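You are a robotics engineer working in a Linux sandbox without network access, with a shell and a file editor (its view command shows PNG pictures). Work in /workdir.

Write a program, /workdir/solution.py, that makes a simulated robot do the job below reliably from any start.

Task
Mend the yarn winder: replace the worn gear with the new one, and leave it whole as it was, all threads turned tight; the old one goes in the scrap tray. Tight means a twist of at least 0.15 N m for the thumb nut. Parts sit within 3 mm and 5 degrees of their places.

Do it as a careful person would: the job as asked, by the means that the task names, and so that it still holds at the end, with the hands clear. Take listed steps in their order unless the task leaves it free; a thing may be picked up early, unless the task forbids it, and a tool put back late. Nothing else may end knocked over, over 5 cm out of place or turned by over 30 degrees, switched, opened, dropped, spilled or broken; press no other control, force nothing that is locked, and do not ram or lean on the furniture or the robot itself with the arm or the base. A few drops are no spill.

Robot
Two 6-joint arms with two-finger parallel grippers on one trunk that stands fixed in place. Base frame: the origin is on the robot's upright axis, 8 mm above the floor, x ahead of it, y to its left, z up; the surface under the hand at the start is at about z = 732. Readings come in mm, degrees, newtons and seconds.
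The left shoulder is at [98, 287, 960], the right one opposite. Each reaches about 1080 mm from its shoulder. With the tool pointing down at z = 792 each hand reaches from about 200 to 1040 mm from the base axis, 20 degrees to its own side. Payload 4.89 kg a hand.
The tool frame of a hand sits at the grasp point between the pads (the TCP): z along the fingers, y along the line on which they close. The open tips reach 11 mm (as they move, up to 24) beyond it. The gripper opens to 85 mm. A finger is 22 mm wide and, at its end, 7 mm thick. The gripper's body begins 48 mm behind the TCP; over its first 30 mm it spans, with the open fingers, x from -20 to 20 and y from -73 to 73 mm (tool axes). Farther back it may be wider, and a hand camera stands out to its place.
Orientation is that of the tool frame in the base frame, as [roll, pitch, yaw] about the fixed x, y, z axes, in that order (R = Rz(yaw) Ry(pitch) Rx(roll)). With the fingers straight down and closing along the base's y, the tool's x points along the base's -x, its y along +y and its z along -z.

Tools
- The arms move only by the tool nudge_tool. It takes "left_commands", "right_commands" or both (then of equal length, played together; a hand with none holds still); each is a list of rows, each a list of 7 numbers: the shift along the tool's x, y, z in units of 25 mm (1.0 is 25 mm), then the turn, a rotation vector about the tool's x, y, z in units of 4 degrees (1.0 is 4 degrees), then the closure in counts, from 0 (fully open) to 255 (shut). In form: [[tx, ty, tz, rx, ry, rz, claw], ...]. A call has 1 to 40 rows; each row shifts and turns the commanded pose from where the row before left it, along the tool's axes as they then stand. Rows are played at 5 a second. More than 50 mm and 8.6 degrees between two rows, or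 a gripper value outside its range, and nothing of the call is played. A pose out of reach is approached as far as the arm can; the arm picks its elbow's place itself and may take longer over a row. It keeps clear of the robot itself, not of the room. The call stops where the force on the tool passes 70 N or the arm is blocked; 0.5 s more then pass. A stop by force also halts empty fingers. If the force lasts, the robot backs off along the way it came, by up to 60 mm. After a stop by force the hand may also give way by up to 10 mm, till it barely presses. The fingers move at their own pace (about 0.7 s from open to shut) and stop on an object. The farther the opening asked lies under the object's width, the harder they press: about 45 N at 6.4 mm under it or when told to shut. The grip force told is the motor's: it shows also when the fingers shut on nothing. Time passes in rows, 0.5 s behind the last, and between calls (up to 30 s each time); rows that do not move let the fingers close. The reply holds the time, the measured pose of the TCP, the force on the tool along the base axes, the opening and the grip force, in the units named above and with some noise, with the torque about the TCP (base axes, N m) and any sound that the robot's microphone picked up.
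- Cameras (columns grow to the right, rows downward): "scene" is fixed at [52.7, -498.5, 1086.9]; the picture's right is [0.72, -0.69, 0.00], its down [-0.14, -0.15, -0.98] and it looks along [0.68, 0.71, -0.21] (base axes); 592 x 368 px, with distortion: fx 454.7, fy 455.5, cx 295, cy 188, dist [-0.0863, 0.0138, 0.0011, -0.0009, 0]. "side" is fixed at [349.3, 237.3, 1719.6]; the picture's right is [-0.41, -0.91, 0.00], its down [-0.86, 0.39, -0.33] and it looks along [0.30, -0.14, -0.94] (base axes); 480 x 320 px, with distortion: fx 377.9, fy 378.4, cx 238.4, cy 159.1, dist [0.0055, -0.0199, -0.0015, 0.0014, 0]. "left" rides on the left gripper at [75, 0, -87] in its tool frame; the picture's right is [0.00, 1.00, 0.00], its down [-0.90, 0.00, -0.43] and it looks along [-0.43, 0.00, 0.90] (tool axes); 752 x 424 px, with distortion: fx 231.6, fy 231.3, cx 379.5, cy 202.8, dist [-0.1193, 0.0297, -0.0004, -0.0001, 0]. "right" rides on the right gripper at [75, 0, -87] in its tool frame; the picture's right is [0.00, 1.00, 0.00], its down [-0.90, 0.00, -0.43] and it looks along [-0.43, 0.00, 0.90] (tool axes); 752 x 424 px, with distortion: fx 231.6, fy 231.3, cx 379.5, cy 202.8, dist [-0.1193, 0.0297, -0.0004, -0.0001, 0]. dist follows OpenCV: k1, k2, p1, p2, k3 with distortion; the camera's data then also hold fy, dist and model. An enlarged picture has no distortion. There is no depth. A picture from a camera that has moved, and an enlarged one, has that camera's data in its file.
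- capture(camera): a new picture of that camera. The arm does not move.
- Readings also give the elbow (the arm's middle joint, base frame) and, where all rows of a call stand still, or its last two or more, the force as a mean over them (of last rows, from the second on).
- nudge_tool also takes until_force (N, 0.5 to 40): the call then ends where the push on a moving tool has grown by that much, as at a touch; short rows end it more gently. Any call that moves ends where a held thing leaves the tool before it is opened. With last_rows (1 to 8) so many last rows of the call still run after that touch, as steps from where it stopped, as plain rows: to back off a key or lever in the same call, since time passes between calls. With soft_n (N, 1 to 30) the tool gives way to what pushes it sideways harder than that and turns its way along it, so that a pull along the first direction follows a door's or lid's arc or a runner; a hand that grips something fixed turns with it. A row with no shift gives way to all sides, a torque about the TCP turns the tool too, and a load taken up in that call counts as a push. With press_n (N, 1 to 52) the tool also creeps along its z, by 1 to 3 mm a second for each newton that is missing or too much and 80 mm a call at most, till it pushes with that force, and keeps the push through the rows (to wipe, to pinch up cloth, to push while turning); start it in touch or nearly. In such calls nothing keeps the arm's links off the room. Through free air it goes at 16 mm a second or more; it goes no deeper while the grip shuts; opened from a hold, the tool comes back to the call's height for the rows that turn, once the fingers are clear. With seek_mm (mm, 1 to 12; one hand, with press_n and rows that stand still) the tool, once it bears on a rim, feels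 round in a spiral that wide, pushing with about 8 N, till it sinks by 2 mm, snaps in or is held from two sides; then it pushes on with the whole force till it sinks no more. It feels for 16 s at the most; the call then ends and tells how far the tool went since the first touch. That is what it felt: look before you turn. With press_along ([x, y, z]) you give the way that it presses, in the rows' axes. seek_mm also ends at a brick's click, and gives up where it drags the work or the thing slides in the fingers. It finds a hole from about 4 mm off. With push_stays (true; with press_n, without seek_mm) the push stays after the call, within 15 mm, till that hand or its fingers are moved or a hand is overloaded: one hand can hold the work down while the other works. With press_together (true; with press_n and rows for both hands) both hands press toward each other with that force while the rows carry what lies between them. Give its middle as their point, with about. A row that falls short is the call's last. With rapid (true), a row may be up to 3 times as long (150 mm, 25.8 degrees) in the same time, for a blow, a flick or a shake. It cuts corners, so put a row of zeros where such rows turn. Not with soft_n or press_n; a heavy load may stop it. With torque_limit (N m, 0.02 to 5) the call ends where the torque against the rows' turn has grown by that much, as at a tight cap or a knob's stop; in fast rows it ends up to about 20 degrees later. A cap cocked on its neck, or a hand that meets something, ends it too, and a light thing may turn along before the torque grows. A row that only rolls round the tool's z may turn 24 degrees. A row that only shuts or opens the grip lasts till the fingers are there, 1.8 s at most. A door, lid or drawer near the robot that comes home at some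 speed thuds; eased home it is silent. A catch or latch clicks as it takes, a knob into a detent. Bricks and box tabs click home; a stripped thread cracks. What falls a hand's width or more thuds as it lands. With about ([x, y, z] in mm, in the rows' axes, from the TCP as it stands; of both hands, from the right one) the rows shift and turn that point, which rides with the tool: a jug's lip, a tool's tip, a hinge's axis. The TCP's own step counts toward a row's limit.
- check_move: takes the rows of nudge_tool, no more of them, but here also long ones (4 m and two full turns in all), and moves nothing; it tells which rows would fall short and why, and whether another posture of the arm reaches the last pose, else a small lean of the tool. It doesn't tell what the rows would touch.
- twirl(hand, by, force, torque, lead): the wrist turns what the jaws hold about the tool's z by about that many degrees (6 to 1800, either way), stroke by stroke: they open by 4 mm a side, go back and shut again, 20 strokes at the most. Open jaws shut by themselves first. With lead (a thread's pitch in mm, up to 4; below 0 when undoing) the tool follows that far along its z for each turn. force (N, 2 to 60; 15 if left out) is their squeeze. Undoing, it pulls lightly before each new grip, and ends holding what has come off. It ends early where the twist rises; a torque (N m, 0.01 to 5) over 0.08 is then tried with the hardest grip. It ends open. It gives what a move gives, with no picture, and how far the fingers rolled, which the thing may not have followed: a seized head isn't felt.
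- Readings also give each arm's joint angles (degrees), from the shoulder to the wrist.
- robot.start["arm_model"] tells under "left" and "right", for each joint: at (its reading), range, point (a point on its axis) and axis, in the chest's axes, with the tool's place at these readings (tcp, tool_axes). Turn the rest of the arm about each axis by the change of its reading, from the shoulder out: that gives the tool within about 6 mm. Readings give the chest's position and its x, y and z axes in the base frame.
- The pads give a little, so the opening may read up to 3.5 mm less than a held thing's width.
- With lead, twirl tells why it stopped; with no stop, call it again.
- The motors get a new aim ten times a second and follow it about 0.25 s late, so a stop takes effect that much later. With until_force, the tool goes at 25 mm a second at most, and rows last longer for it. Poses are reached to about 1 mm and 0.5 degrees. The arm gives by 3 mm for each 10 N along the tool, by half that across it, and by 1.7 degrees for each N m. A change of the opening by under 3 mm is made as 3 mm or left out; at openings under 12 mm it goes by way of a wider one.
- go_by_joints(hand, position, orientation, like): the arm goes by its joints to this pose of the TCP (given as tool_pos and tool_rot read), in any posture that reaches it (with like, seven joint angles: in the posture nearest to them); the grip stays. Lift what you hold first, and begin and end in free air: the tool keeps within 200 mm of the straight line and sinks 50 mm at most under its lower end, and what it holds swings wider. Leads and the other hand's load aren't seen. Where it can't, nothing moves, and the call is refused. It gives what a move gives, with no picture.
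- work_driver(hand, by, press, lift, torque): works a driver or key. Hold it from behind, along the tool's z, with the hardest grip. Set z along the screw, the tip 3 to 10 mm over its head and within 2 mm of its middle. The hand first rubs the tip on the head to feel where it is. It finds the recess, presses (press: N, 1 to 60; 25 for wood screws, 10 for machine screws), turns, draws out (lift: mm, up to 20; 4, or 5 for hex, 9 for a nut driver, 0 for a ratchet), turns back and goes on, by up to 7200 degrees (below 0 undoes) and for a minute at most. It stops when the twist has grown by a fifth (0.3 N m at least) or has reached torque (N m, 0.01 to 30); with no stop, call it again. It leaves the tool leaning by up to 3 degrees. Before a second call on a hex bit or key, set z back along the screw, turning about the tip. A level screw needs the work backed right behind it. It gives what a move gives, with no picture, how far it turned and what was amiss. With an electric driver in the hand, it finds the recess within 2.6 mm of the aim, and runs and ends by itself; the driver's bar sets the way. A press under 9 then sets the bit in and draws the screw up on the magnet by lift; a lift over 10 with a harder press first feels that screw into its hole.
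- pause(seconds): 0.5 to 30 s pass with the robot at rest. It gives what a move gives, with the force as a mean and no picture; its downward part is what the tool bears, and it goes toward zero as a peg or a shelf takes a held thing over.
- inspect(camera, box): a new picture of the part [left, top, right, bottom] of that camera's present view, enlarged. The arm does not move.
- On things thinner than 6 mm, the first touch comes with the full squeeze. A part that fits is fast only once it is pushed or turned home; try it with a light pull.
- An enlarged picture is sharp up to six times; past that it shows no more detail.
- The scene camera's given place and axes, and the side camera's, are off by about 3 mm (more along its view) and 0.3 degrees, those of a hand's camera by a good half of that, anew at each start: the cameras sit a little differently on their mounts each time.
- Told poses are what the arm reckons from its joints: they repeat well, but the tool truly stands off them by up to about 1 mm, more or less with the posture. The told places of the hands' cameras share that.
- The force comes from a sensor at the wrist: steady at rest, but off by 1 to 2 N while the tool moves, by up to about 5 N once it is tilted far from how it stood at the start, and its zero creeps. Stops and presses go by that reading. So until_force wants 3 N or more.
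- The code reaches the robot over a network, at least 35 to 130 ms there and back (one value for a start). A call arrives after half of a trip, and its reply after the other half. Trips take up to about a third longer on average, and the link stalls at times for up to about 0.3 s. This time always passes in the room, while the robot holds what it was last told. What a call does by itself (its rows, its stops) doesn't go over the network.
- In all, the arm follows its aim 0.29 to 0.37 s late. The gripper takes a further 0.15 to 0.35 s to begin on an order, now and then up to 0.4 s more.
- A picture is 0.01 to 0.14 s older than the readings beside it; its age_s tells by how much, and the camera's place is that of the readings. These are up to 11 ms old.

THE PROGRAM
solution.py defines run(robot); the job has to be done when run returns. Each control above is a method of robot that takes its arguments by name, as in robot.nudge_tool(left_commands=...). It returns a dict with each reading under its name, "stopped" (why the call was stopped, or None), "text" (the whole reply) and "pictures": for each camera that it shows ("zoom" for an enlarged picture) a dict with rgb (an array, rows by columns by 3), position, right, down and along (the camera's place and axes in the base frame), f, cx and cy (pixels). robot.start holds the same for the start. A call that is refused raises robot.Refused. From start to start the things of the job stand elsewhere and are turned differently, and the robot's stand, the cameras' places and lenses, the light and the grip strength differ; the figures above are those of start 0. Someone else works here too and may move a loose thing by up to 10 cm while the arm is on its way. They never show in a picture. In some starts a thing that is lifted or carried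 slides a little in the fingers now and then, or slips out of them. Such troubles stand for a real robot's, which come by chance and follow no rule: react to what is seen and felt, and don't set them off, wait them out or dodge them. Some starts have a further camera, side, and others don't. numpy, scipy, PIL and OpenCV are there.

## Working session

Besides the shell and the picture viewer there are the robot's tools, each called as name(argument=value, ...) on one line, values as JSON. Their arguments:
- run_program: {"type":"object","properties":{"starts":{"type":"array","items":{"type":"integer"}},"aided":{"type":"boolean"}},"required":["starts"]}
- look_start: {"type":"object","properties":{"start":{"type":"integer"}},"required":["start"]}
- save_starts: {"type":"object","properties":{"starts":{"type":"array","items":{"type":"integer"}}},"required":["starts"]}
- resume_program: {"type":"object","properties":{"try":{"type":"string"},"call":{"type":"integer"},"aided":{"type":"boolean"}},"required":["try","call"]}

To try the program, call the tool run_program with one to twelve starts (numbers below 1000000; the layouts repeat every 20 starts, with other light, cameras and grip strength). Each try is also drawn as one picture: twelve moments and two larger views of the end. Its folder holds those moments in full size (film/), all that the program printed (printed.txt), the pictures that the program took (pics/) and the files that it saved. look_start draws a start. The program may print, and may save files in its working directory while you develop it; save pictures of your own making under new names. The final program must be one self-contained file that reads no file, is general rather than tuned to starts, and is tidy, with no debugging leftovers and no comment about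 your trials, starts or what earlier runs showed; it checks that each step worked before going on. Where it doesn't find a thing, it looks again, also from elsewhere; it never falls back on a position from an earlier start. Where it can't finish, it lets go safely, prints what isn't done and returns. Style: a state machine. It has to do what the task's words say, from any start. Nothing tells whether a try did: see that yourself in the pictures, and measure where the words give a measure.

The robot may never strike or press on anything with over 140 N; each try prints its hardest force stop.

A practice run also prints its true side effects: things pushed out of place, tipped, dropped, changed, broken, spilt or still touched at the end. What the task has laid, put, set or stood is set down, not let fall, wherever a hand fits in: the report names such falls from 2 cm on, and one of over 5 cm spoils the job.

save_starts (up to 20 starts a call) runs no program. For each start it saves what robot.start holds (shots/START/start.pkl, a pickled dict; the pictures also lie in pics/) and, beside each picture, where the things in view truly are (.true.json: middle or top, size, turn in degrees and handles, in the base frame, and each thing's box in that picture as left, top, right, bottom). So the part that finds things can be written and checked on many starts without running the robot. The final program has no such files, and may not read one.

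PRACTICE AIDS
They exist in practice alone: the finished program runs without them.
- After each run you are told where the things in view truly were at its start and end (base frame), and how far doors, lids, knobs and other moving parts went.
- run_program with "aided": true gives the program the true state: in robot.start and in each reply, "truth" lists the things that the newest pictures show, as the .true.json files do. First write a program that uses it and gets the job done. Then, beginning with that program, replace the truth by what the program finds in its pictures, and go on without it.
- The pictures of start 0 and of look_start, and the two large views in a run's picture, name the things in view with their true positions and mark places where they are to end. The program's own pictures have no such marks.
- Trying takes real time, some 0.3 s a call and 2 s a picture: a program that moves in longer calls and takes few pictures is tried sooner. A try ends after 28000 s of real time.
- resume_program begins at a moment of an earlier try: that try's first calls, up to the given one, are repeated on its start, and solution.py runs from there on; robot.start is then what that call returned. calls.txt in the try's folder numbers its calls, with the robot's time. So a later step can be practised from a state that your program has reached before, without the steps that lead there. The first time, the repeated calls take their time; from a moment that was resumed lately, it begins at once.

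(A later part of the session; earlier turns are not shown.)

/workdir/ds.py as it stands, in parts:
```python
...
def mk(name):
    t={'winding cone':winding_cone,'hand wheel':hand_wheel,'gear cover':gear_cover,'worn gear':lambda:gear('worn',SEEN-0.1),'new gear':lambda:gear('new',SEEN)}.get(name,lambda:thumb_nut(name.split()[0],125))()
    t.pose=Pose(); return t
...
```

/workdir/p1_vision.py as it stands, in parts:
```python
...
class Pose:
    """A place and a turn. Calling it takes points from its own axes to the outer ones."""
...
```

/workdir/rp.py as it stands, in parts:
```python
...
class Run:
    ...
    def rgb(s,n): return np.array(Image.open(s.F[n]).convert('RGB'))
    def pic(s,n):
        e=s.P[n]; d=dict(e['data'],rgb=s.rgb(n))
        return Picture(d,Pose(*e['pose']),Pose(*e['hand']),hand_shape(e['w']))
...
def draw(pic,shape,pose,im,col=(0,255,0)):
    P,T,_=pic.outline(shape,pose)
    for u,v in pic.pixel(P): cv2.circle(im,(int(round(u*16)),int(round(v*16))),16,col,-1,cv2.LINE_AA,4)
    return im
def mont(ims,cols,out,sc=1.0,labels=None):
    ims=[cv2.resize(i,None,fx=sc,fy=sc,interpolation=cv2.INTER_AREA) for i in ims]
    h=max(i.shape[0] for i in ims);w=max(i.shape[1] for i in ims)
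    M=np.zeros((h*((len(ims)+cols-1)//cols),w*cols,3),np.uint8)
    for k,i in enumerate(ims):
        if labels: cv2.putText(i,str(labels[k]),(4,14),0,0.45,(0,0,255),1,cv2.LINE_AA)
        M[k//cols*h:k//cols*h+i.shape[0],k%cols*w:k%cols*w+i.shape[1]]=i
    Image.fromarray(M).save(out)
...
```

```bash
cd /workdir; cat > sh.sh <<'E'
#!/bin/bash
# sh.sh RUN PATTERN n : state lines from the first match on
f=runs/$1/log.txt; l=$(grep -n "$2" $f | head -1 | cut -d: -f1)
tail -n +$l $f | grep -v "^     #" | grep -v "find pts80" | head -$3 | cut -c1-175
E
chmod +x sh.sh; for s in 100 103; do echo == $s; ./sh.sh 018_start$s "RECOVER  worn" 40 | grep -v "@" | sed '/NEXT_STEP/q'; done; echo == 104; ./sh.sh 018_start104 "RECOVER  worn" 12; echo == 106; ./sh.sh 018_start106 "RECOVER  worn" 18; echo == 107; ./sh.sh 018_start107 "RECOVER  worn" 18;  echo == 109; ./sh.sh 018_start109 "RECOVER  new" 18
```

```text
== 100
RECOVER  worn gear SCRAP t439
  TRUTH worn gear [272.6  86.   16.9] tilt 0 | believed [279.5  88.  158.5] tilt 0
SEARCH  worn gear SCRAP t441
LOOK  worn gear SCRAP t442
  TRUTH worn gear [272.6  86.   16.9] tilt 0 | believed [272.3  88.   12.1] tilt 0
GRASP  worn gear SCRAP t477
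DRAW_OFF  worn gear SCRAP t497
CARRY  worn gear SCRAP t499
ALIGN  worn gear SCRAP t502
   hold (0.1 -2.2 -34.3|0.1 -0.1 -0.3) frame change (0.0 0.0 0.0|0.0 0.0 -0.0)
SET_DOWN  worn gear SCRAP t507
LET_GO  worn gear SCRAP t509
LOOK  worn gear SCRAP t511
  TRUTH worn gear [280.7  87.8  16.9] tilt 0 | believed [280.3  87.6  16.3] tilt 0
NEXT_STEP  worn gear SCRAP t516
== 103
RECOVER  worn gear SCRAP t410
  TRUTH worn gear [272.3  85.3  16.1] tilt 0 | believed [280.   88.4 183. ] tilt 0
SEARCH  worn gear SCRAP t413
LOOK  worn gear SCRAP t414
  TRUTH worn gear [272.3  85.3  16.1] tilt 0 | believed [272.7  88.4  12.1] tilt 0
GRASP  worn gear SCRAP t449
DRAW_OFF  worn gear SCRAP t471
CARRY  worn gear SCRAP t472
ALIGN  worn gear SCRAP t475
   hold (0.1 -1.5 -34.2|0.4 -0.2 5.6) frame change (0.0 0.0 0.0|0.0 0.0 -0.0)
SET_DOWN  worn gear SCRAP t480
LET_GO  worn gear SCRAP t483
LOOK  worn gear SCRAP t485
  TRUTH worn gear [278.4  92.2  16.1] tilt 0 | believed [279.8  92.7  16.4] tilt 0
NEXT_STEP  worn gear SCRAP t490
== 104
RECOVER  worn gear SCRAP t487
  TRUTH worn gear [96.  32.6 30.3] tilt 0 | believed [121.9  36.9 193.3] tilt 0
SEARCH  worn gear SCRAP t490
     @182 find pts408 g4 span115 cpu1.4 (96.6 34.7 -0.0|-0.0 0.0 2.9) score 0.40 other 0.15
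     @182 fallen span115 cpu42.0 [98 30 35 tilt 2 s0.53 e8.3] [98 30 36 tilt 2 s0.53 e8.2] [98 30 34 tilt 2 s0.53 e8.2] [98 31 33 tilt 2 s0.52 e8.1]
LOOK  worn gear SCRAP t491
     @186 find pts408 g4 span20 cpu0.3 (96.9 30.5 23.1|1.9 0.4 1.8) score 0.51 other 0.00
     @186 fallen span20 cpu11.8 [97 32 30 tilt 0 s0.64 e10.0] [97 32 30 tilt 0 s0.64 e10.0] [97 32 30 tilt 0 s0.64 e10.0] [97 32 30 tilt 0 s0.64 e10.0]
  TRUTH worn gear [96.  32.6 30.3] tilt 0 | believed [97.  32.1 30.3] tilt 0
GRASP  worn gear SCRAP t527
MAKE_ROOM  worn gear SCRAP t527
  !!TROUBLE Trouble('there is no room for the hand')
== 106
RECOVER  worn gear SCRAP t397
  TRUTH worn gear [182.4  56.1  15. ] tilt 133 | believed [257.6  80.2 192.1] tilt 0
SEARCH  worn gear SCRAP t399
     @156 find pts408 g4 span115 cpu0.7 (147.2 46.7 -0.0|-0.0 0.0 3.5) score 0.12 other 0.10
     @156 fallen span115 cpu22.7 [141 26 28 tilt 74 s0.44 e4.4] [140 26 28 tilt 74 s0.43 e4.3]
LOOK  worn gear SCRAP t401
     @160 fallen span20 cpu10.5 [122 24 44 tilt 122 s0.38 e3.9] [123 38 21 tilt 122 s0.37 e3.8] [147 4 25 tilt 94 s0.34 e3.4] [147 10 25 tilt 94 s0.34 e3.4]
  TRUTH worn gear [182.4  56.1  15. ] tilt 133 | believed [122.3  23.8  43.8] tilt 122
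LOOK  worn gear SCRAP t429
     @164 fallen span20 cpu11.3 [117 17 60 tilt 120 s0.40 e4.0] [120 30 36 tilt 120 s0.38 e3.9] [148 12 41 tilt 81 s0.39 e3.8]
  TRUTH worn gear [182.4  56.1  15. ] tilt 133 | believed [116.5  16.5  59.8] tilt 120
LOOK  worn gear SCRAP t445
     @168 fallen span20 cpu12.1 [115 14 65 tilt 119 s0.40 e4.0] [129 -11 67 tilt 100 s0.42 e4.0] [116 18 58 tilt 119 s0.39 e4.0] [130 -6 58 tilt 100 s0.40 e3.9]
  TRUTH worn gear [182.4  56.1  15. ] tilt 133 | believed [115.   14.1  64.8] tilt 119
GRASP  worn gear SCRAP t462
     @171 find pts408 g4 span3 cpu0.2 (115.5 24.6 70.2|119.4 -0.9 -0.6) score 0.09 other 0.00
  !!TROUBLE Trouble('it is no longer between the fingers')
RECOVER  worn gear SCRAP t479
== 107
RECOVER  worn gear SCRAP t449
  TRUTH worn gear [522.7  86.1  12.4] tilt 0 | believed [279.1  85.8 194.9] tilt 0
SEARCH  worn gear SCRAP t451
     @164 find pts408 g4 span115 cpu0.3 (164.0 -7.1 0.0|-0.0 -0.0 -3.4) score 0.04 other 0.03
     @164 fallen span115 cpu15.0 [174 16 37 tilt 109 s0.33 e3.3]
LOOK  worn gear SCRAP t452
     @168 fallen span20 cpu12.9
  TRUTH worn gear [522.7  86.1  12.4] tilt 0 | believed [174.   16.1  36.7] tilt 109
SEARCH  worn gear SCRAP t472
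     @170 find pts408 g4 span115 cpu1.3 (145.4 44.2 -0.0|0.0 -0.0 0.0) score 0.10 other 0.08
     @170 fallen span115 cpu43.5 [125 -44 26 tilt 91 s0.39 e3.9] [125 -68 36 tilt 89 s0.35 e3.5] [170 -27 23 tilt 109 s0.33 e3.4]
LOOK  worn gear SCRAP t488
     @174 fallen span20 cpu11.8 [125 -46 26 tilt 86 s0.35 e3.5] [105 -46 26 tilt 86 s0.33 e3.3]
  TRUTH worn gear [522.7  86.1  12.4] tilt 0 | believed [124.8 -45.5  26.4] tilt 86
GRASP  worn gear SCRAP t524
     @177 find pts408 g4 span3 cpu0.2 (121.2 -59.0 25.6|85.7 0.6 -179.9) score 0.29 other 0.00
  !!TROUBLE Trouble('the fingers shut to 0 mm')
RECOVER  worn gear SCRAP t548
== 109
RECOVER  new gear MOUNT t449
  TRUTH new gear [ 24.4 -89.1  15.6] tilt 133 | believed [ 14.4 -44.7 139. ] tilt 0
SEARCH  new gear MOUNT t452
     @180 find pts408 g4 span115 cpu1.4 (-57.3 5.6 0.0|-0.0 0.0 -7.3) score 0.16 other 0.15
     @180 fallen span115 cpu50.3
     @182 find pts408 g4 span115 cpu1.4 (25.2 -98.5 -0.0|0.0 -0.0 -8.3) score 0.12 other 0.12
     @182 fallen span115 cpu48.9 [-178 -146 41 tilt 121 s0.54 e5.3] [-88 -184 27 tilt 82 s0.47 e4.8] [-88 -184 27 tilt 82 s0.46 e4.6]
LOOK  new gear MOUNT t485
     @184 fallen span20 cpu11.5 [-188 -154 34 tilt 98 s0.47 e4.8] [-188 -154 33 tilt 98 s0.46 e4.7]
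  TRUTH new gear [ 24.4 -89.1  15.6] tilt 133 | believed [-187.8 -154.2   33.9] tilt 98
LOOK  new gear MOUNT t518
     @186 fallen span20 cpu11.6 [-201 -154 31 tilt 89 s0.49 e4.9] [-187 -153 30 tilt 91 s0.49 e4.9]
  TRUTH new gear [ 24.4 -89.1  15.6] tilt 133 | believed [-201.1 -153.8   30.6] tilt 89
LOOK  new gear MOUNT t531
     @188 fallen span20 cpu11.7 [-201 -151 25 tilt 94 s0.49 e5.0] [-187 -151 26 tilt 86 s0.50 e4.9]
  TRUTH new gear [ 24.4 -89.1  15.6] tilt 133 | believed [-201.4 -150.9   25.4] tilt 94
GRASP  new gear MOUNT t544
MAKE_ROOM  new gear MOUNT t544
```

```bash
cd /workdir && l=$(grep -n "RECOVER  right thumb nut MOUNT" runs/018_start102/log.txt | head -1 | cut -d: -f1); tail -n +$l runs/018_start102/log.txt | grep -E "TRUTH|TOUCH|GRASP|SET_DOWN|hold" | head -24 | cut -c1-190
```

```text
  TRUTH thumb nut [233.9 -94.8  10.1] tilt 170 | believed [185.  -95.  133.8] tilt 0
  TRUTH thumb nut [232.8 -95.9  10.3] tilt 170 | believed [281.1  98.5  11.1] tilt 37
GRASP  right thumb nut MOUNT t1072
  TRUTH worn gear [279.7  87.3  16.3] tilt 0 | believed [280.   88.1  16.1] tilt 0
GRASP  worn gear SCRAP t1086
   hold (0.1 0.4 -21.9|0.0 -0.1 14.8) frame change (0.0 0.0 0.0|0.0 0.0 -0.0)
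SET_DOWN  worn gear SCRAP t1104
     #378 r t1106 n6 (14.3 -120.6 22.1|0.0 0.1 -0.2) w46.5 F [0.3, -0.4, -0.9] T -0.01 {'until_force': 4} stopped in row 6 (right) TOUCH
  TRUTH worn gear [  14.2 -120.8   12.3] tilt 0 | believed [  14.3 -120.2   12.1] tilt 0
GRASP  worn gear SCRAP t1116
   hold (-0.0 -0.5 -36.2|0.0 0.3 14.4) frame change (0.0 0.0 0.0|0.0 0.0 -0.0)
SET_DOWN  worn gear SCRAP t1134
     #396 r t1137 n12 (279.8 88.6 40.4|-0.1 -0.3 0.0) w18.4 F [0.7, -0.4, -0.9] T 0.0 {'until_force': 4} stopped in row 12 (right) TOUCH
  TRUTH worn gear [279.7  87.3  16.3] tilt 0 | believed [280.1  87.8  16.2] tilt 0
  TRUTH thumb nut [232.8 -95.9  10.3] tilt 170 | believed [281.3  98.6  11.2] tilt 41
GRASP  right thumb nut MOUNT t1146
  TRUTH worn gear [279.7  87.3  16.3] tilt 0 | believed [280.   88.1  16.2] tilt 0
GRASP  worn gear SCRAP t1155
   hold (0.1 0.3 -21.9|-0.1 0.2 -10.1) frame change (0.0 0.0 0.0|0.0 0.0 -0.0)
SET_DOWN  worn gear SCRAP t1173
     #416 r t1175 n7 (14.5 -120.1 22.4|-0.0 -0.5 -0.3) w46.7 F [-0.2, -0.5, -0.7] T -0.01 {'until_force': 4} stopped in row 6 (right) TOUCH
  TRUTH worn gear [  14.3 -119.8   12.3] tilt 0 | believed [  14.6 -119.8   12.2] tilt 0
GRASP  worn gear SCRAP t1178
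   hold (0.0 0.0 -35.9|-0.1 0.1 -10.1) frame change (0.0 0.0 0.0|0.0 0.0 -0.0)
```

```bash
cd /workdir && ./sh.sh 018_start102 "RECOVER  right thumb nut MOUNT" 14; grep -n "TOUCH" -B3 runs/018_start102/log.txt | grep -A3 "GRASP" | tail -4 | cut -c1-170; grep TRUTH runs/018_start102/log.txt | tail -2; cat > g8.py <<'E'
from ds import *
import sys
ims=[];L=[a.split('/') for a in sys.argv[2:]]
for s,n in L:
    r=Run(sys.argv[1]+'_start'+s); n=int(n); f=r.P[n].get('fallen'); im=r.rgb(n)
    if f and f['fits']: draw(r.pic(n),mk(f['name']).shape,Pose(*f['fits'][0][:2]),im,(0,0,255))
    ims.append(im)
mont(ims,2,'pics/v.png',0.85,L)
E
python3 g8.py 018 106/164 107/174 109/180 109/186
```

```text
RECOVER  right thumb nut MOUNT t938
  TRUTH thumb nut [233.9 -94.8  10.1] tilt 170 | believed [185.  -95.  133.8] tilt 0
SEARCH  right thumb nut MOUNT t940
     @352 find pts219 g1 span115 cpu0.3 (233.6 -95.3 0.0|0.0 0.0 0.0) score 0.26 other 0.10
     @352 fallen span115 cpu34.4
     @354 find pts219 g1 span115 cpu0.1 (144.3 -174.6 -0.0|0.0 0.0 0.0) score 0.00 other 0.00
     @354 fallen span115 cpu10.1
     @356 find pts219 g1 span115 cpu0.2 (233.8 -94.8 0.0|0.0 0.0 0.0) score 0.26 other 0.06
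     @356 fallen span115 cpu16.6
     @358 find pts219 g1 span115 cpu0.3 (126.1 25.3 -0.0|0.0 0.0 0.0) score 0.11 other 0.09
     @358 fallen span115 cpu40.9
     @360 find pts219 g1 span115 cpu0.3 (283.3 98.6 0.0|0.0 0.0 0.0) score 0.64 other 0.26
     @360 fallen span115 cpu38.6 [284 97 11 tilt 161 s0.68 e8.1] [276 79 39 tilt 175 s0.65 e7.8] [275 78 42 tilt 165 s0.62 e7.4] [277 84 27 tilt 10 s0.68 e7.3]
LOOK  right thumb nut MOUNT t1033
--
857-GRASP  right thumb nut MOUNT t1546
858-     #518 r t1558 n18 (137.4 -104.8 48.4|-35.3 6.2 -49.2) w37.5 F [-2.6, -0.5, -3.1] T -0.17  
859:     #519 r t1559 n4 (137.0 -104.7 47.8|-35.1 6.1 -49.1) w38.0 F [-2.8, -0.6, -3.6] T -0.18 {'until_force': 5} stopped in row 2 (right) TOUCH
  TRUTH thumb nut [ 117.4 -119.1   13.3] tilt 90 | believed [ 116.9 -118.7   12.8] tilt 90
  TRUTH thumb nut [ 117.4 -119.1   13.3] tilt 90 | believed [ 117.3 -118.2   12.8] tilt 90
```

View /workdir/pics/v.png

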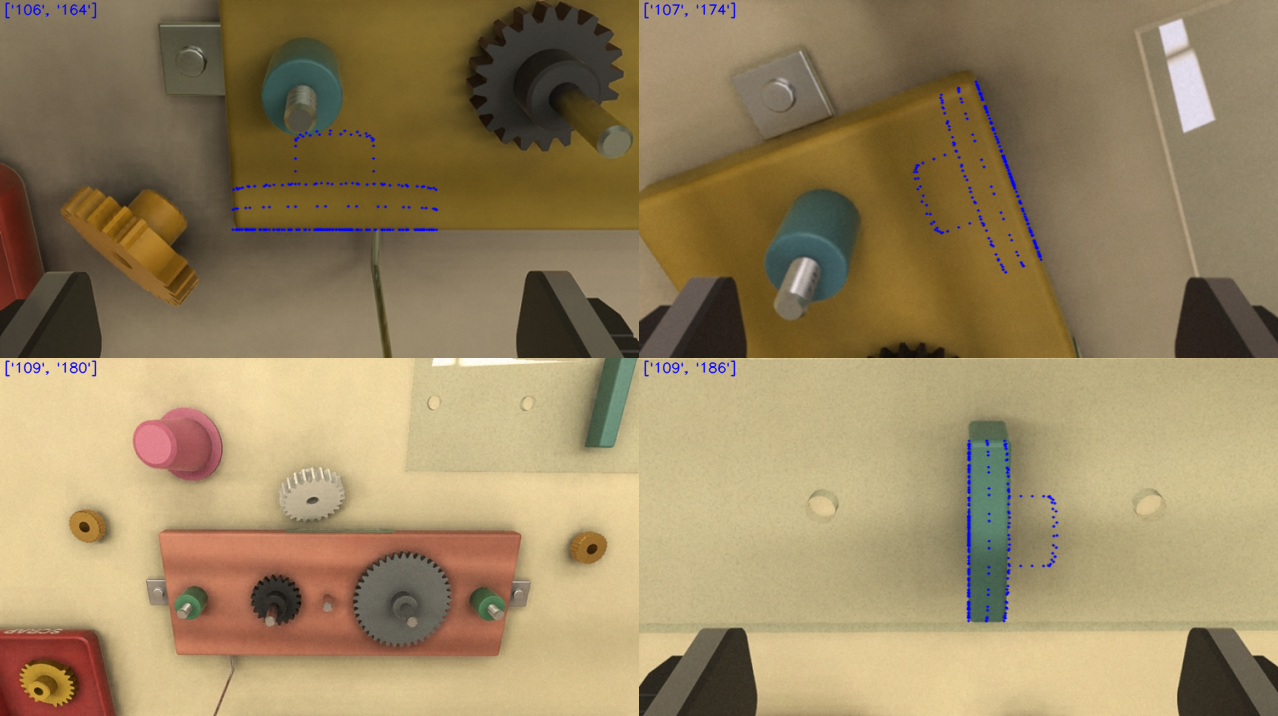

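```bash
cd /workdir && grep -E "^GRASP  right" -A3 runs/018_start102/log.txt | tail -30 | grep "#" | cut -c1-150; grep -E "until_force': 5" runs/018_*/log.txt | grep TOUCH | grep -v start102 | cut -c1-170 | head; python3 g8.py 018 102/352 102/517
```

```text
     #488 r t1448 n32 (136.2 -105.3 48.9|-35.4 5.1 -48.9) w37.5 F [-2.7, -0.6, -3.5] T -0.18  
     #489 r t1449 n4 (134.2 -105.4 47.6|-35.0 5.2 -48.9) w37.5 F [-2.4, -0.7, -4.0] T -0.17 {'until_force': 5} stopped in row 3 (right) TOUCH
     #494 r t1468 n18 (136.6 -104.9 51.2|-37.3 6.1 -49.6) w37.5 F [-5.0, 0.4, 4.4] T -0.31  
     #495 r t1469 n4 (136.2 -104.4 50.5|-36.8 6.0 -49.7) w37.5 F [-2.8, -0.7, -3.9] T -0.21 {'until_force': 5} stopped in row 2 (right) TOUCH
     #500 r t1490 n22 (138.5 -104.3 48.1|-35.0 7.5 -48.8) w37.5 F [-2.7, 0.2, -1.3] T -0.14  
     #501 r t1491 n5 (138.6 -104.1 47.4|-34.7 7.3 -48.7) w37.5 F [-2.5, -0.3, -3.1] T -0.15 {'until_force': 5} stopped in row 3 (right) TOUCH
     #506 r t1512 n22 (135.9 -104.4 49.2|-34.7 4.9 -47.8) w37.5 F [-2.4, -0.3, -3.4] T -0.14  
     #507 r t1513 n4 (133.8 -106.4 46.4|-34.5 4.8 -47.8) w37.5 F [-3.0, -0.6, -2.8] T -0.21 {'until_force': 5} stopped in row 3 (right) TOUCH
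     #512 r t1538 n32 (135.9 -105.8 48.9|-35.2 3.6 -48.7) w37.5 F [-2.0, -0.7, -3.5] T -0.14  
     #513 r t1539 n4 (133.4 -106.3 46.6|-35.1 3.6 -48.7) w38.0 F [-2.4, -0.2, -2.6] T -0.15 {'until_force': 5} stopped in row 3 (right) TOUCH
     #518 r t1558 n18 (137.4 -104.8 48.4|-35.3 6.2 -49.2) w37.5 F [-2.6, -0.5, -3.1] T -0.17  
     #519 r t1559 n4 (137.0 -104.7 47.8|-35.1 6.1 -49.1) w38.0 F [-2.8, -0.6, -3.6] T -0.18 {'until_force': 5} stopped in row 2 (right) TOUCH
```

View /workdir/pics/v.png

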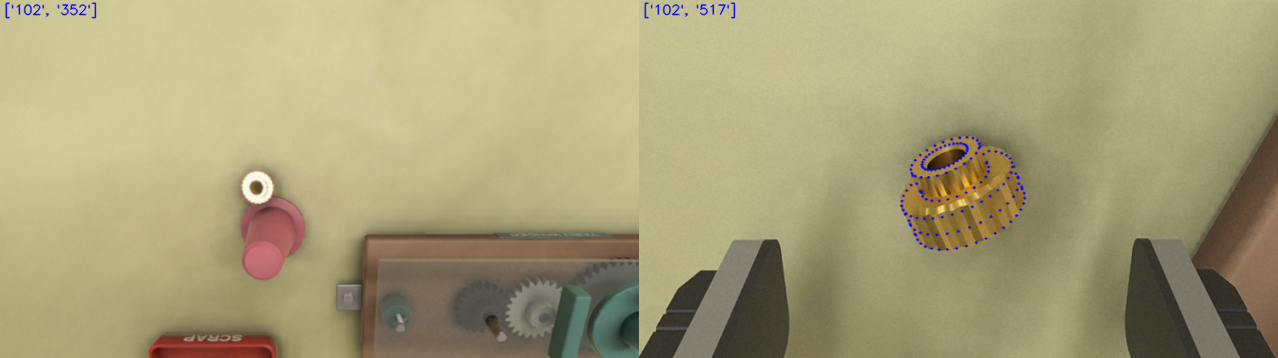

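View /workdir/runs/018_start102/film.png

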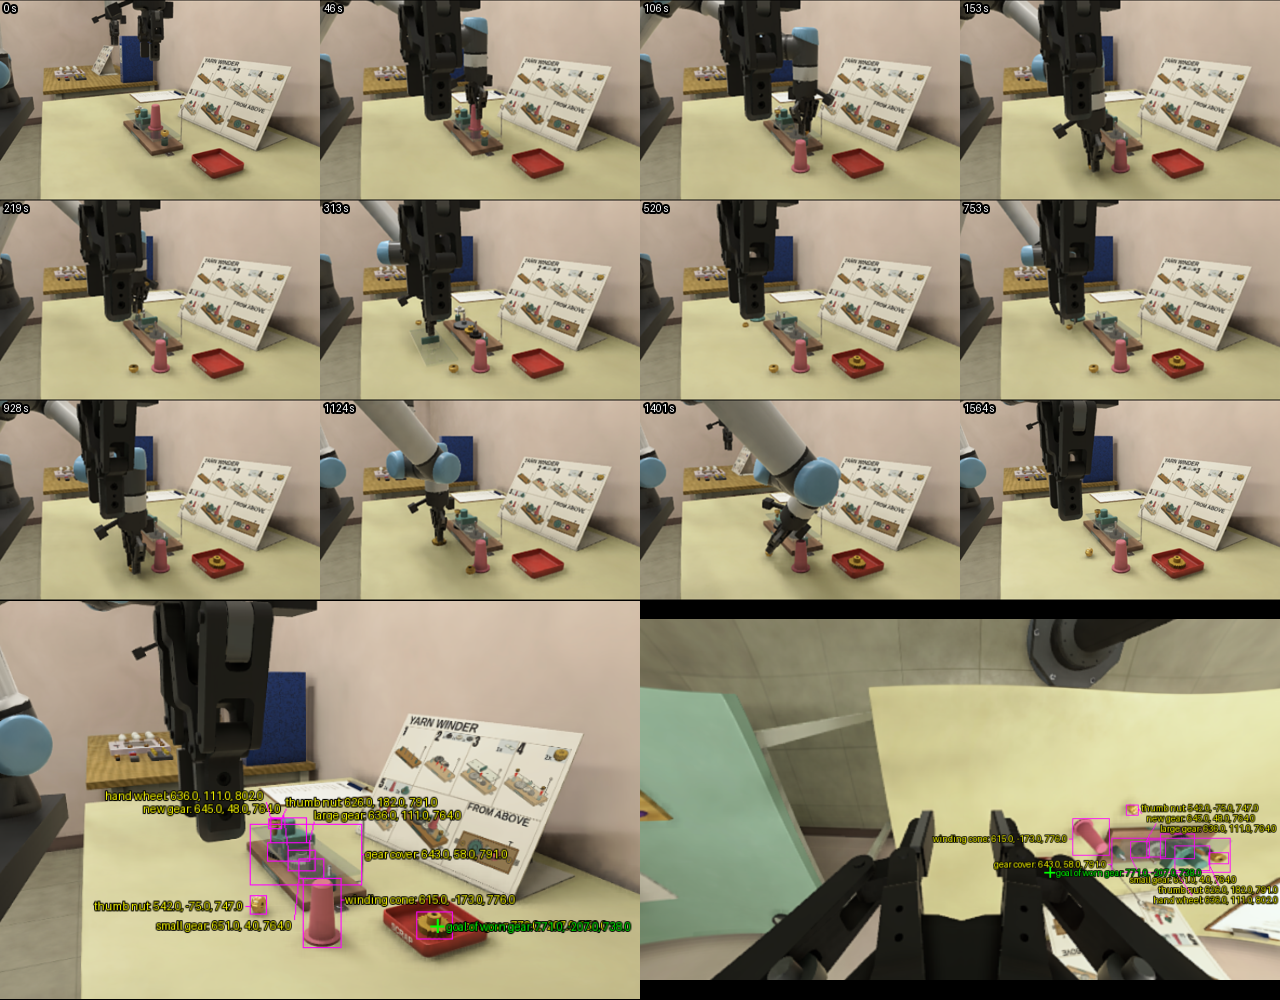

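```bash
cd /workdir && ls && wc -l p1_vision.py p2_arm.py p2_things.py p2_job.py p3_dev.py p4_drop.py && cat build.sh && cat p1_vision.py
```

```text
aided.py
build.sh
clean.py
dev.py
ds.py
dv.py
dv2.py
ed.py
exp1.py
exp2.py
exp3.py
f1.py
f2.py
f3.py
f4.py
f5.py
f6.py
g1.py
g2.py
g3.py
g4.py
g5.py
g6.py
g7.py
g8.py
lg.sh
lib0.py
mont.py
off.pkl
p1_v1.py
p1_vision.py
p2_arm.py
p2_job.py
p2_things.py
p2_v1.py
p3_dev.py
p4_drop.py
p5_collect.py
pics
rp.py
runs
s1.py
sh.sh
shots
solution.py
start0
summ.py
t1.py
t2.py
v2
vis.py
  446 p1_vision.py
  175 p2_arm.py
  214 p2_things.py
  628 p2_job.py
   60 p3_dev.py
   67 p4_drop.py
 1590 total
#!/bin/bash
cd /workdir; cat p1_vision.py p2_arm.py p2_things.py p2_job.py > clean.py
if [ "$1" = dev ]; then cat clean.py p3_dev.py $2 > solution.py; else cp clean.py solution.py; fi
python3 -c "import solution" && wc -l solution.py
"""Mend the yarn winder: swap its worn gear for the new one and put it together again.

Things are found by fitting their outlines to the hand cameras' pictures. Places are kept in
the winder's frame: x along it towards the cone, y away from the robot, z up from the table.
Lengths are in mm, angles in degrees. The state machine is the class Job at the end.
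"""
from copy import copy
from dataclasses import dataclass
from enum import Enum, auto
from functools import cached_property
from itertools import product
from typing import NamedTuple, Sequence

import cv2
import numpy as np
from numpy.linalg import norm
from scipy.spatial.transform import Rotation

UP = np.array([0.0, 0.0, 1.0])


# ---------------------------------------------------------------- geometry

def rotation(rotvec):
    return Rotation.from_rotvec(rotvec, degrees=True).as_matrix()


def rotvec(matrix):
    return Rotation.from_matrix(matrix).as_rotvec(degrees=True)


def wrapped(angle, period=360):
    return (angle + period / 2) % period - period / 2


def polar(radius, angle, z):
    return np.array([radius * np.cos(np.radians(angle)), radius * np.sin(np.radians(angle)), z])


def apart(a, b):
    """The distance between two points as seen from above."""
    return float(np.hypot(a[0] - b[0], a[1] - b[1]))


def grid(xs, ys, zs=0.0):
    return np.stack(np.meshgrid(xs, ys, zs), -1).reshape(-1, 3).astype(float)


def spread(a, b, gap):
    return np.linspace(a, b, int((b - a) / gap) + 2)


class Pose:
    """A place and a turn. Calling it takes points from its own axes to the outer ones."""

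    def __init__(self, p=(0, 0, 0), R=np.eye(3)):
        self.p, self.R = np.array(p, float), np.array(R, float)

    def __call__(self, points):
        return np.asarray(points, float) @ self.R.T + self.p

    def __matmul__(self, other):
        return Pose(self(other.p), self.R @ other.R)

    def turned(self, turn, about):
        return Pose(about, rotation(turn)) @ Pose(self.p - about, self.R)

    def raised(self, by):
        return Pose(self.p + by * UP, self.R)

    def at_height(self, z):
        return self.raised(z - self.z)

    @property
    def inv(self):
        return Pose(-self.R.T @ self.p, self.R.T)

    @property
    def z(self):
        return self.p[2]

    @property
    def yaw(self):
        return np.degrees(np.arctan2(self.R[1, 0], self.R[0, 0]))

    @property
    def tilt(self):
        return np.degrees(np.arccos(np.clip(self.R[2, 2], -1, 1)))


def upright(p, yaw=0.0):
    return Pose(p, rotation(yaw * UP))


def between(start, goal, pace):
    """Poses on the straight line to a goal. The yaw never passes 180, which spares the wrist."""
    a, b = (np.r_[q.p, rotvec(rotation(-q.yaw * UP) @ q.R), q.yaw] for q in (start, goal))
    n = int(max(norm((b - a)[:3]) / pace, norm((b - a)[3:]) / 7)) + 1
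    return [upright(q[:3], q[6]) @ Pose(R=rotation(q[3:6])) for q in np.linspace(a, b, n + 1)[1:]]


# ---------------------------------------------------------------- shapes

class Shape:
    """A thing's sharp edges, and the simple solids that make up its body."""

    SIGHT = np.r_[1:10, 10:40:2, 40:200:5].astype(float)

    def __init__(self):
        self.points, self.tangents = np.zeros((0, 3)), np.zeros((0, 3))
        self.rounds, self.blocks = [], []

    def edge(self, points, tangents):
        self.points = np.vstack([self.points, points])
        self.tangents = np.vstack([self.tangents, np.broadcast_to(tangents, points.shape)])
        return self

    def line(self, a, b, n):
        way = np.subtract(b, a)
        return self.edge(a + np.outer((np.arange(n) + 0.5) / n, way), way / norm(way))

    def ring(self, radius, z, n, x=0, y=0):
        angles = 2 * np.pi * np.arange(n) / n
        c, s = np.cos(angles), np.sin(angles)
        return self.edge(np.c_[x + radius * c, y + radius * s, np.full(n, z)], np.c_[-s, c, 0 * c])

    def round(self, r0, z0, r1, z1, n=0, x=0, y=0):
        """An upright cut cone, with n points on each side of its silhouette."""
        self.rounds.append((x, y, r0, z0, r1, z1, n))
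        return self

    def block(self, a, b, opaque=True):
        self.blocks.append((np.minimum(a, b), np.maximum(a, b), opaque))
        return self

    def add(self, other, at=np.zeros(3)):
        self.edge(other.points + at, other.tangents)
        for x, y, r0, z0, r1, z1, n in other.rounds:
            self.round(r0, z0 + at[2], r1, z1 + at[2], n, x + at[0], y + at[1])
        for low, high, opaque in other.blocks:
            self.block(low + at, high + at, opaque)
        return self

    def hides(self, points, eye, skin=0.3):
        way = (eye - points) / norm(eye - points, axis=1, keepdims=True)
        q = points[:, None] + way[:, None] * self.SIGHT[:, None]
        inside = np.zeros(q.shape[:2], bool)
        for x, y, r0, z0, r1, z1, _ in self.rounds:
            radius = np.interp(q[..., 2], (z0 + skin, z1 - skin), (r0, r1), left=0, right=0)
            inside |= np.hypot(q[..., 0] - x, q[..., 1] - y) < radius - skin
        for low, high, opaque in self.blocks:
            if opaque:
                inside |= ((q > low + skin) & (q < high - skin)).all(2)
        return inside.any(1)

    def outline(self, eye):
        """Points and tangents of the edges and silhouettes that can be seen from eye."""
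        lines = Shape().edge(self.points, self.tangents)
        for x, y, r0, z0, r1, z1, n in self.rounds:
            cosine = (r0 + (r1 - r0) * (eye[2] - z0) / (z1 - z0)) / max(apart(eye, (x, y)), 0.1)
            if n and abs(cosine) < 1:
                for side in (-1, 1):
                    a = np.degrees(np.arctan2(eye[1] - y, eye[0] - x) + side * np.arccos(cosine))
                    lines.line(polar(r0, a, z0) + (x, y, 0), polar(r1, a, z1) + (x, y, 0), n)
        free = ~self.hides(lines.points, eye)
        return lines.points[free], lines.tangents[free]

    @cached_property
    def cloud(self):
        """Points spread through the solids."""
        parts = [grid(*(spread(a, b, 6) for a, b in zip(low, high))) for low, high, _ in self.blocks]
        for x, y, r0, z0, r1, z1, _ in self.rounds:
            gap = 4 / max(r0, r1)
            disc = np.array([polar(r, a, 0) for r in spread(0, 1, gap)
                             for a in spread(0, 360, 45 * gap / (r + 0.1))])
            for z in spread(z0, z1, 6):
                parts.append(disc * np.interp(z, (z0, z1), (r0, r1)) + (x, y, z))
        return np.vstack(parts)


def cone_shape():
    s = Shape().round(26, 0, 26, 3).ring(26, 0, 24).ring(26, 3, 48).ring(4.3, 0, 24)
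    s.round(19, 3, 13.7, 79.7, 14).ring(19, 3, 16).ring(13.7, 79.7, 32)
    return s.round(13.7, 79.7, 11, 83).ring(11, 83, 16)


def wheel_shape():
    s = Shape().round(34, 0, 34, 7).ring(33.9, 6.9, 64).ring(33.9, 0.1, 40).ring(4.3, 0, 24)
    s.round(14, 7, 14, 34, 6).ring(14, 9, 16).ring(14, 34, 24)
    s.round(14, 34, 12, 36).ring(12, 36, 24)
    s.round(4.3, 8, 5.7, 16, 3, y=-27).ring(4.3, 8, 16, y=-27)
    return s.round(5.7, 16, 5.3, 24, 2, y=-27).ring(5.3, 23.8, 16, y=-27)


def nut_shape():
    s = Shape().round(7.8, 0, 7.8, 6, 3).ring(5.2, 0, 32).ring(7.8, 0.1, 24).ring(7.8, 6, 24)
    s.round(11.9, 6, 12.8, 6.9).round(12.8, 6.9, 12.8, 14.9, 3).ring(12.8, 6.9, 37)
    for ridge in range(0, 360, 11):
        s.line(polar(12.8, ridge, 8), polar(12.8, ridge, 14), 1)
    return s.round(12.8, 14.9, 11.8, 16).ring(12.8, 14.9, 37).ring(4.3, 16, 32)


def gear_shape():
    s = Shape().round(25.6, 0, 25.6, 10).ring(4.3, 0, 32)
    s.round(10, 10, 10, 23, 4).ring(10, 10, 16).ring(10, 23, 24)
    s.round(10, 23, 9, 24).ring(9, 24, 16).ring(4.3, 24, 32)
    for tooth, z in product(range(0, 360, 15), (0, 10)):
        s.line(polar(25.6, tooth - 2 + 0.4 * z, 0), polar(25.6, tooth - 2 + 0.4 * z, 10), 1)
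        s.line(polar(25.6, tooth - 2, z), polar(25.6, tooth + 2, z), 1)
        for side in (-1, 1):
            s.line(polar(21.5, tooth + 6.1 * side, z), polar(25.6, tooth + 2 * side, z), 2)
    return s


def cover_shape():
    s = Shape().block((-143, -48, 0), (143, 48, 6), opaque=False)
    s.block((-5.8, -29.4, 6), (5.8, 29.4, 27))
    for side in (-1, 1):
        s.line((-140, 48 * side, 6), (140, 48 * side, 6), 24)
        s.line((143 * side, -45, 6), (143 * side, 45, 6), 16)
        s.ring(4.85, 6, 12, x=54 * side)
        s.line((5.8 * side, -27, 27), (5.8 * side, 27, 27), 20)
        s.line((6 * side, -28, 6), (6 * side, 28, 6), 12)
        s.line((-4, 29.4 * side, 6), (4, 29.4 * side, 6), 10)
        s.line((-4, 29.5 * side, 27), (4, 29.5 * side, 27), 10)
        for end in (-29, 29):
            s.line((5.8 * side, end, 7), (5.8 * side, end, 25), 4)
    return s.line((-140, -48, 0), (140, -48, 0), 24)


def tray_shape():
    s = Shape().block((-55, -55, 0), (55, 55, 4))
    for side in (-55, 55):
        s.line((side, -45, 21), (side, 45, 21), 20).line((-45, side, 21), (45, side, 21), 20)
        s.block((0.9 * side, -55, 4), (side, 55, 22), opaque=False)
        s.block((-55, 0.9 * side, 4), (55, side, 22), opaque=False)
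    return s


def frame_shape():
    """What stays of the winder: base, posts and studs, outer gears, shafts and yarn guide."""
    s = Shape().block((-149, -55, 0), (149, 55, 16))
    for side in (-1, 1):
        post, shaft = 125 * side, 54 * side
        s.line((-143, 55.2 * side, 16.8), (143, 55.2 * side, 16.8), 30)
        s.line((149.3 * side, -50, 16.6), (149.3 * side, 50, 16.6), 16)
        s.round(10.9, 18, 10.9, 42.3, 4, post).ring(10.9, 18, 16, post).ring(10.9, 42.3, 24, post)
        s.round(4, 43, 4, 58.5, 4, post).ring(4, 58.5, 16, post)
        s.round(10, 28, 10, 41, 3, shaft).ring(10, 41, 24, shaft)
        s.round(4, 41, 4, 73.8, 6, shaft).ring(4, 73.8, 16, shaft)
        s.block((149 * side, -10, 0), (170 * side, 10, 4))
    s.round(42, 18, 42, 28, x=-54).round(22, 18, 22, 28, x=54).round(4, 18, 4, 41, x=10)
    return s.block((88, 64, 0), (112, 88, 140), opaque=False)


def pads_shape():
    """The edges of the open fingers' pads, in the hand's axes."""
    s = Shape()
    for side in (-1, 1):
        inner, rubber, outer = 42.5 * side, 43.95 * side, 48.95 * side
        s.line((inner, -7, -11), (inner, 5, -11), 8).line((inner, 11, -5), (inner, 11, 24), 16)
        s.line((outer, -11, -6), (outer, -11, 24), 12).line((rubber, -11, -6), (rubber, -11, 24), 8)
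        s.line((43.5 * side, -9.5, -9.5), (48 * side, -9.5, -9.5), 8)
        s.line((45 * side, -11, 26.35), (48 * side, -11, 26.35), 5)
        s.line((43 * side, 11, 26.35), (45.5 * side, 11, 26.35), 4)
    return s


def finger_length(width):
    """How far the finger tips reach beyond the tool's centre point at an opening."""
    return np.sqrt(57.15 ** 2 - (width / 2 - 6.2) ** 2) - 33.15


def hand_shape(width):
    """The gripper at an opening. Its axes: x through the pads, y away from its camera, z up."""
    half, tip = width / 2, -finger_length(width)
    s = Shape().block((-45, -38, 60), (45, 38, 140))
    for side in (-1, 1):
        s.block((side * (half - 1.5), -12.5, tip - 1), (side * (half + 8), 12.5, tip + 38))
        s.block((side * (half + 5), -9, tip), (side * (half + 16), 9, tip + 38))
        s.block((side * (half + 2), -14, tip + 28), (side * (half + 30), 14, tip + 60))
        s.block((side * 15, -20, tip + 50), (side * 73, 20, 60))
    return s.block((-35, -103, 82), (35, -38, 115), opaque=False)


# ---------------------------------------------------------------- seeing

class Camera:
    """A camera's pose (its axes: right, down, along) and lens."""

    def __init__(self, data, pose):
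        self.pose = pose
        self.focal = np.array([data["f"], data.get("fy", data["f"])], float)
        self.centre = np.array([data["cx"], data["cy"]], float)
        self.bend = data["dist"][:2] if "dist" in data else None
        self.size = np.array(np.shape(data["rgb"])[1::-1])

    def pixel(self, points):
        q = (points - self.pose.p) @ self.pose.R
        xy = q[..., :2] / np.maximum(q[..., 2:], 1.0)
        if self.bend is not None:
            r2 = (xy ** 2).sum(-1, keepdims=True)
            xy = xy * (1 + r2 * (self.bend[0] + r2 * self.bend[1]))
        return xy * self.focal + self.centre

    def scale(self, point):
        """Pixels to the mm at a point."""
        return self.focal[0] / max(self.pose.inv(point)[2], 1.0)


def sample(image, pixels):
    return cv2.remap(image, pixels.astype(np.float32), None, cv2.INTER_LINEAR)


class Fit(NamedTuple):
    pose: Pose
    score: float     # up to 1, how much of the outline lies on edges
    evidence: float  # ranks poses, so that none gains by hiding a part of its outline


def ranked(fits):
    return sorted(fits, key=lambda fit: -fit.evidence)


class Picture(Camera):
    """A hand camera's picture, with its colour gradients and the hand that is in its way."""

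    def __init__(self, data, pose, hand, fingers):
        super().__init__(data, pose)
        self.hand, self.fingers = hand, fingers
        rgb = cv2.GaussianBlur(np.asarray(data["rgb"], np.float32) / 255, (0, 0), 1.0)
        self.tints = rgb / (rgb.sum(2, keepdims=True) + 0.01)
        lab = cv2.cvtColor(rgb, cv2.COLOR_RGB2Lab)
        self.gx, self.gy = cv2.Sobel(lab, -1, 1, 0) / 8, cv2.Sobel(lab, -1, 0, 1) / 8
        xx, yy, xy = (self.gx ** 2).sum(2), (self.gy ** 2).sum(2), (self.gx * self.gy).sum(2)
        self.grain = max(0.15, float(np.sqrt(np.quantile(xx + yy, 0.4))))
        self.tensor = np.dstack([xx - yy, 2 * xy, xx + yy]) / self.grain ** 2
        self.sharp = self.directions(1.0)

    def shows(self, points):
        pixels, back = self.pixel(points), self.hand.inv
        inside = ((pixels > 3) & (pixels < self.size - 4)).all(1)
        return inside & ~self.fingers.hides(back(points), back(self.pose.p))

    def outline(self, shape, pose):
        """The part of a shape's outline that is in view, and how far that much can be trusted."""
        points, tangents = shape.outline(pose.inv(self.pose.p))
        points, tangents = pose(points), tangents @ pose.R.T
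        seen = self.shows(points)
        return points[seen], tangents[seen], min(1.0, 2 * seen.sum() / max(len(seen), 40))

    def normals(self, points, tangents):
        along = self.pixel(points + 0.1 * tangents) - self.pixel(points)
        return along[:, ::-1] * (1, -1) / (norm(along, axis=1, keepdims=True) + 1e-9)

    def directions(self, blur):
        """The edges' directions as doubled angles; of about unit length on any clear edge."""
        tensor = cv2.GaussianBlur(self.tensor, (0, 0), blur)
        return tensor[..., :2] / (tensor[..., 2:] + 9)

    def tint(self, shape, pose):
        return np.median(sample(self.tints, self.pixel(pose(shape.cloud[None, ::7])))[0], axis=0)

    def only(self, tint):
        """A copy that keeps only the edges on and around what has about this tint."""
        if tint is None:
            return self
        alike = (norm(self.tints - tint, axis=2) < 0.085).astype(np.uint8)
        alike = cv2.dilate(cv2.erode(alike, np.ones((3, 3))), np.ones((13, 13)))[..., None]
        other = copy(self)
        other.tensor, other.sharp = self.tensor * alike, self.sharp * alike
        return other

    def agreement(self, directions, shape, pose, shifts=np.zeros((1, 3))):
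        """Score and evidence for each shift of a pose. No one direction may outweigh the rest."""
        points, tangents, trust = self.outline(shape, pose)
        if not len(points):
            return np.zeros((2, len(shifts)))
        nx, ny = self.normals(points, tangents).T
        wanted = np.c_[nx * nx - ny * ny, 2 * nx * ny]
        weights = 1 / np.maximum(1, 5 * (wanted @ wanted.T > 0.9).mean(1))
        found = sample(directions, self.pixel(points + shifts[:, None]))
        total = trust * (found * wanted).sum(2) @ weights
        return np.array([total / weights.sum(), total / np.sqrt(weights.sum())])

    def edges_near(self, points, normals, reach):
        """For each point, the way in pixels along its normal to the next edge, and a weight."""
        steps = np.linspace(-1.3 * reach, 1.3 * reach, 2 * int(np.clip(2.6 * reach, 5, 25)) + 1)
        n = normals[:, None]
        across = self.pixel(points)[:, None] + n * steps[:, None]
        tracks = [across + k * n[..., ::-1] * (1, -1) for k in (-1.5, 0, 1.5)]
        slope = sum(sample(self.gx, t) * n[..., :1] + sample(self.gy, t) * n[..., 1:] for t in tracks)
        slope = norm(slope, axis=2) / (3 * self.grain)
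        a, b, c = slope[:, :-2], slope[:, 1:-1], slope[:, 2:]
        merit = (b >= a) * (b > c) * b ** 2.5 / (b * b + 9) * np.exp(-(steps[1:-1] / reach) ** 2)
        best = np.arange(len(points)), merit.argmax(1)
        a, b, c = a[best], b[best], c[best]
        between = np.clip(0.5 * (c - a) / np.maximum(2 * b - a - c, 1e-6), -1, 1)
        way = steps[best[1] + 1] + (steps[1] - steps[0]) * between
        return way, (merit[best] > 0) * np.clip((b - 1.5) / 2.5, 0, 1)

    def fit(self, shape, pose, play, start=3.0):
        """Pull a shape onto the edges within start mm of its outline.

        play tells how freely it shifts along and turns about the hand's axes.
        """
        basis = np.kron(np.eye(2), self.hand.R) * np.array(play, float)
        total = np.zeros(6)
        for reach in np.geomspace(start, 0.5, 8):
            points, tangents, _ = self.outline(shape, pose)
            if len(points) < 10:
                return Fit(pose, 0.0, 0.0)
            reach = max(1.5, reach * self.scale(pose.p))
            normals, pixels = self.normals(points, tangents), self.pixel(points)
            way, weight = self.edges_near(points, normals, reach)
            slide = np.stack([10 * ((self.pixel(points + 0.1 * axis) - pixels) * normals).sum(1)
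                              for axis in np.eye(3)], 1)
            effect = np.c_[slide, np.radians(np.cross(points - pose.p, slide))] @ basis / reach
            step = np.zeros(6)
            for tolerance in (1.0, 0.6, 0.4, 0.3):
                k = weight / (1 + ((way / reach - effect @ step) / tolerance) ** 2) ** 2
                step = np.linalg.solve(effect.T * k @ effect + np.eye(6),
                                       effect.T @ (k * way / reach) - total)
            total += step
            change = basis @ step
            pose = Pose(pose.p + change[:3], rotation(change[3:]) @ pose.R)
        return Fit(pose, *self.agreement(self.sharp, shape, pose)[:, 0])

    def find(self, shape, guesses, span, play, step=1.0):
        """Slide the guessed poses up to span mm either way; gives the best fits, best first."""
        scale = self.scale(guesses[0].p)
        step = max(step, 2.5 / scale)
        directions = self.directions(0.6 * step * scale)
        tiles = int(np.ceil(span / 30))
        half = span / tiles
        shifts = grid(*[spread(-half, half, step)] * 2)
        middles = grid(*[np.linspace(half - span, span - half, tiles)] * 2)
        blank = ~sample(directions, self.pixel(guesses[0].p + middles[:, None] + 2 * shifts)).any((1, 2))
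        peaks = []
        for middle in middles[:1] if blank.all() else middles[~blank]:
            poses = [Pose(middle) @ guess for guess in guesses]
            merits = np.array([self.agreement(directions, shape, q, shifts)[1] for q in poses])
            for k in np.argsort(-merits.max(1))[:max(1, 4 // tiles)]:
                peaks.append((merits[k].max(), Pose(shifts[merits[k].argmax()]) @ poses[k]))
        peaks.sort(key=lambda peak: -peak[0])
        return ranked(self.fit(shape, pose, play, start=2 + step) for _, pose in peaks[:6])
```

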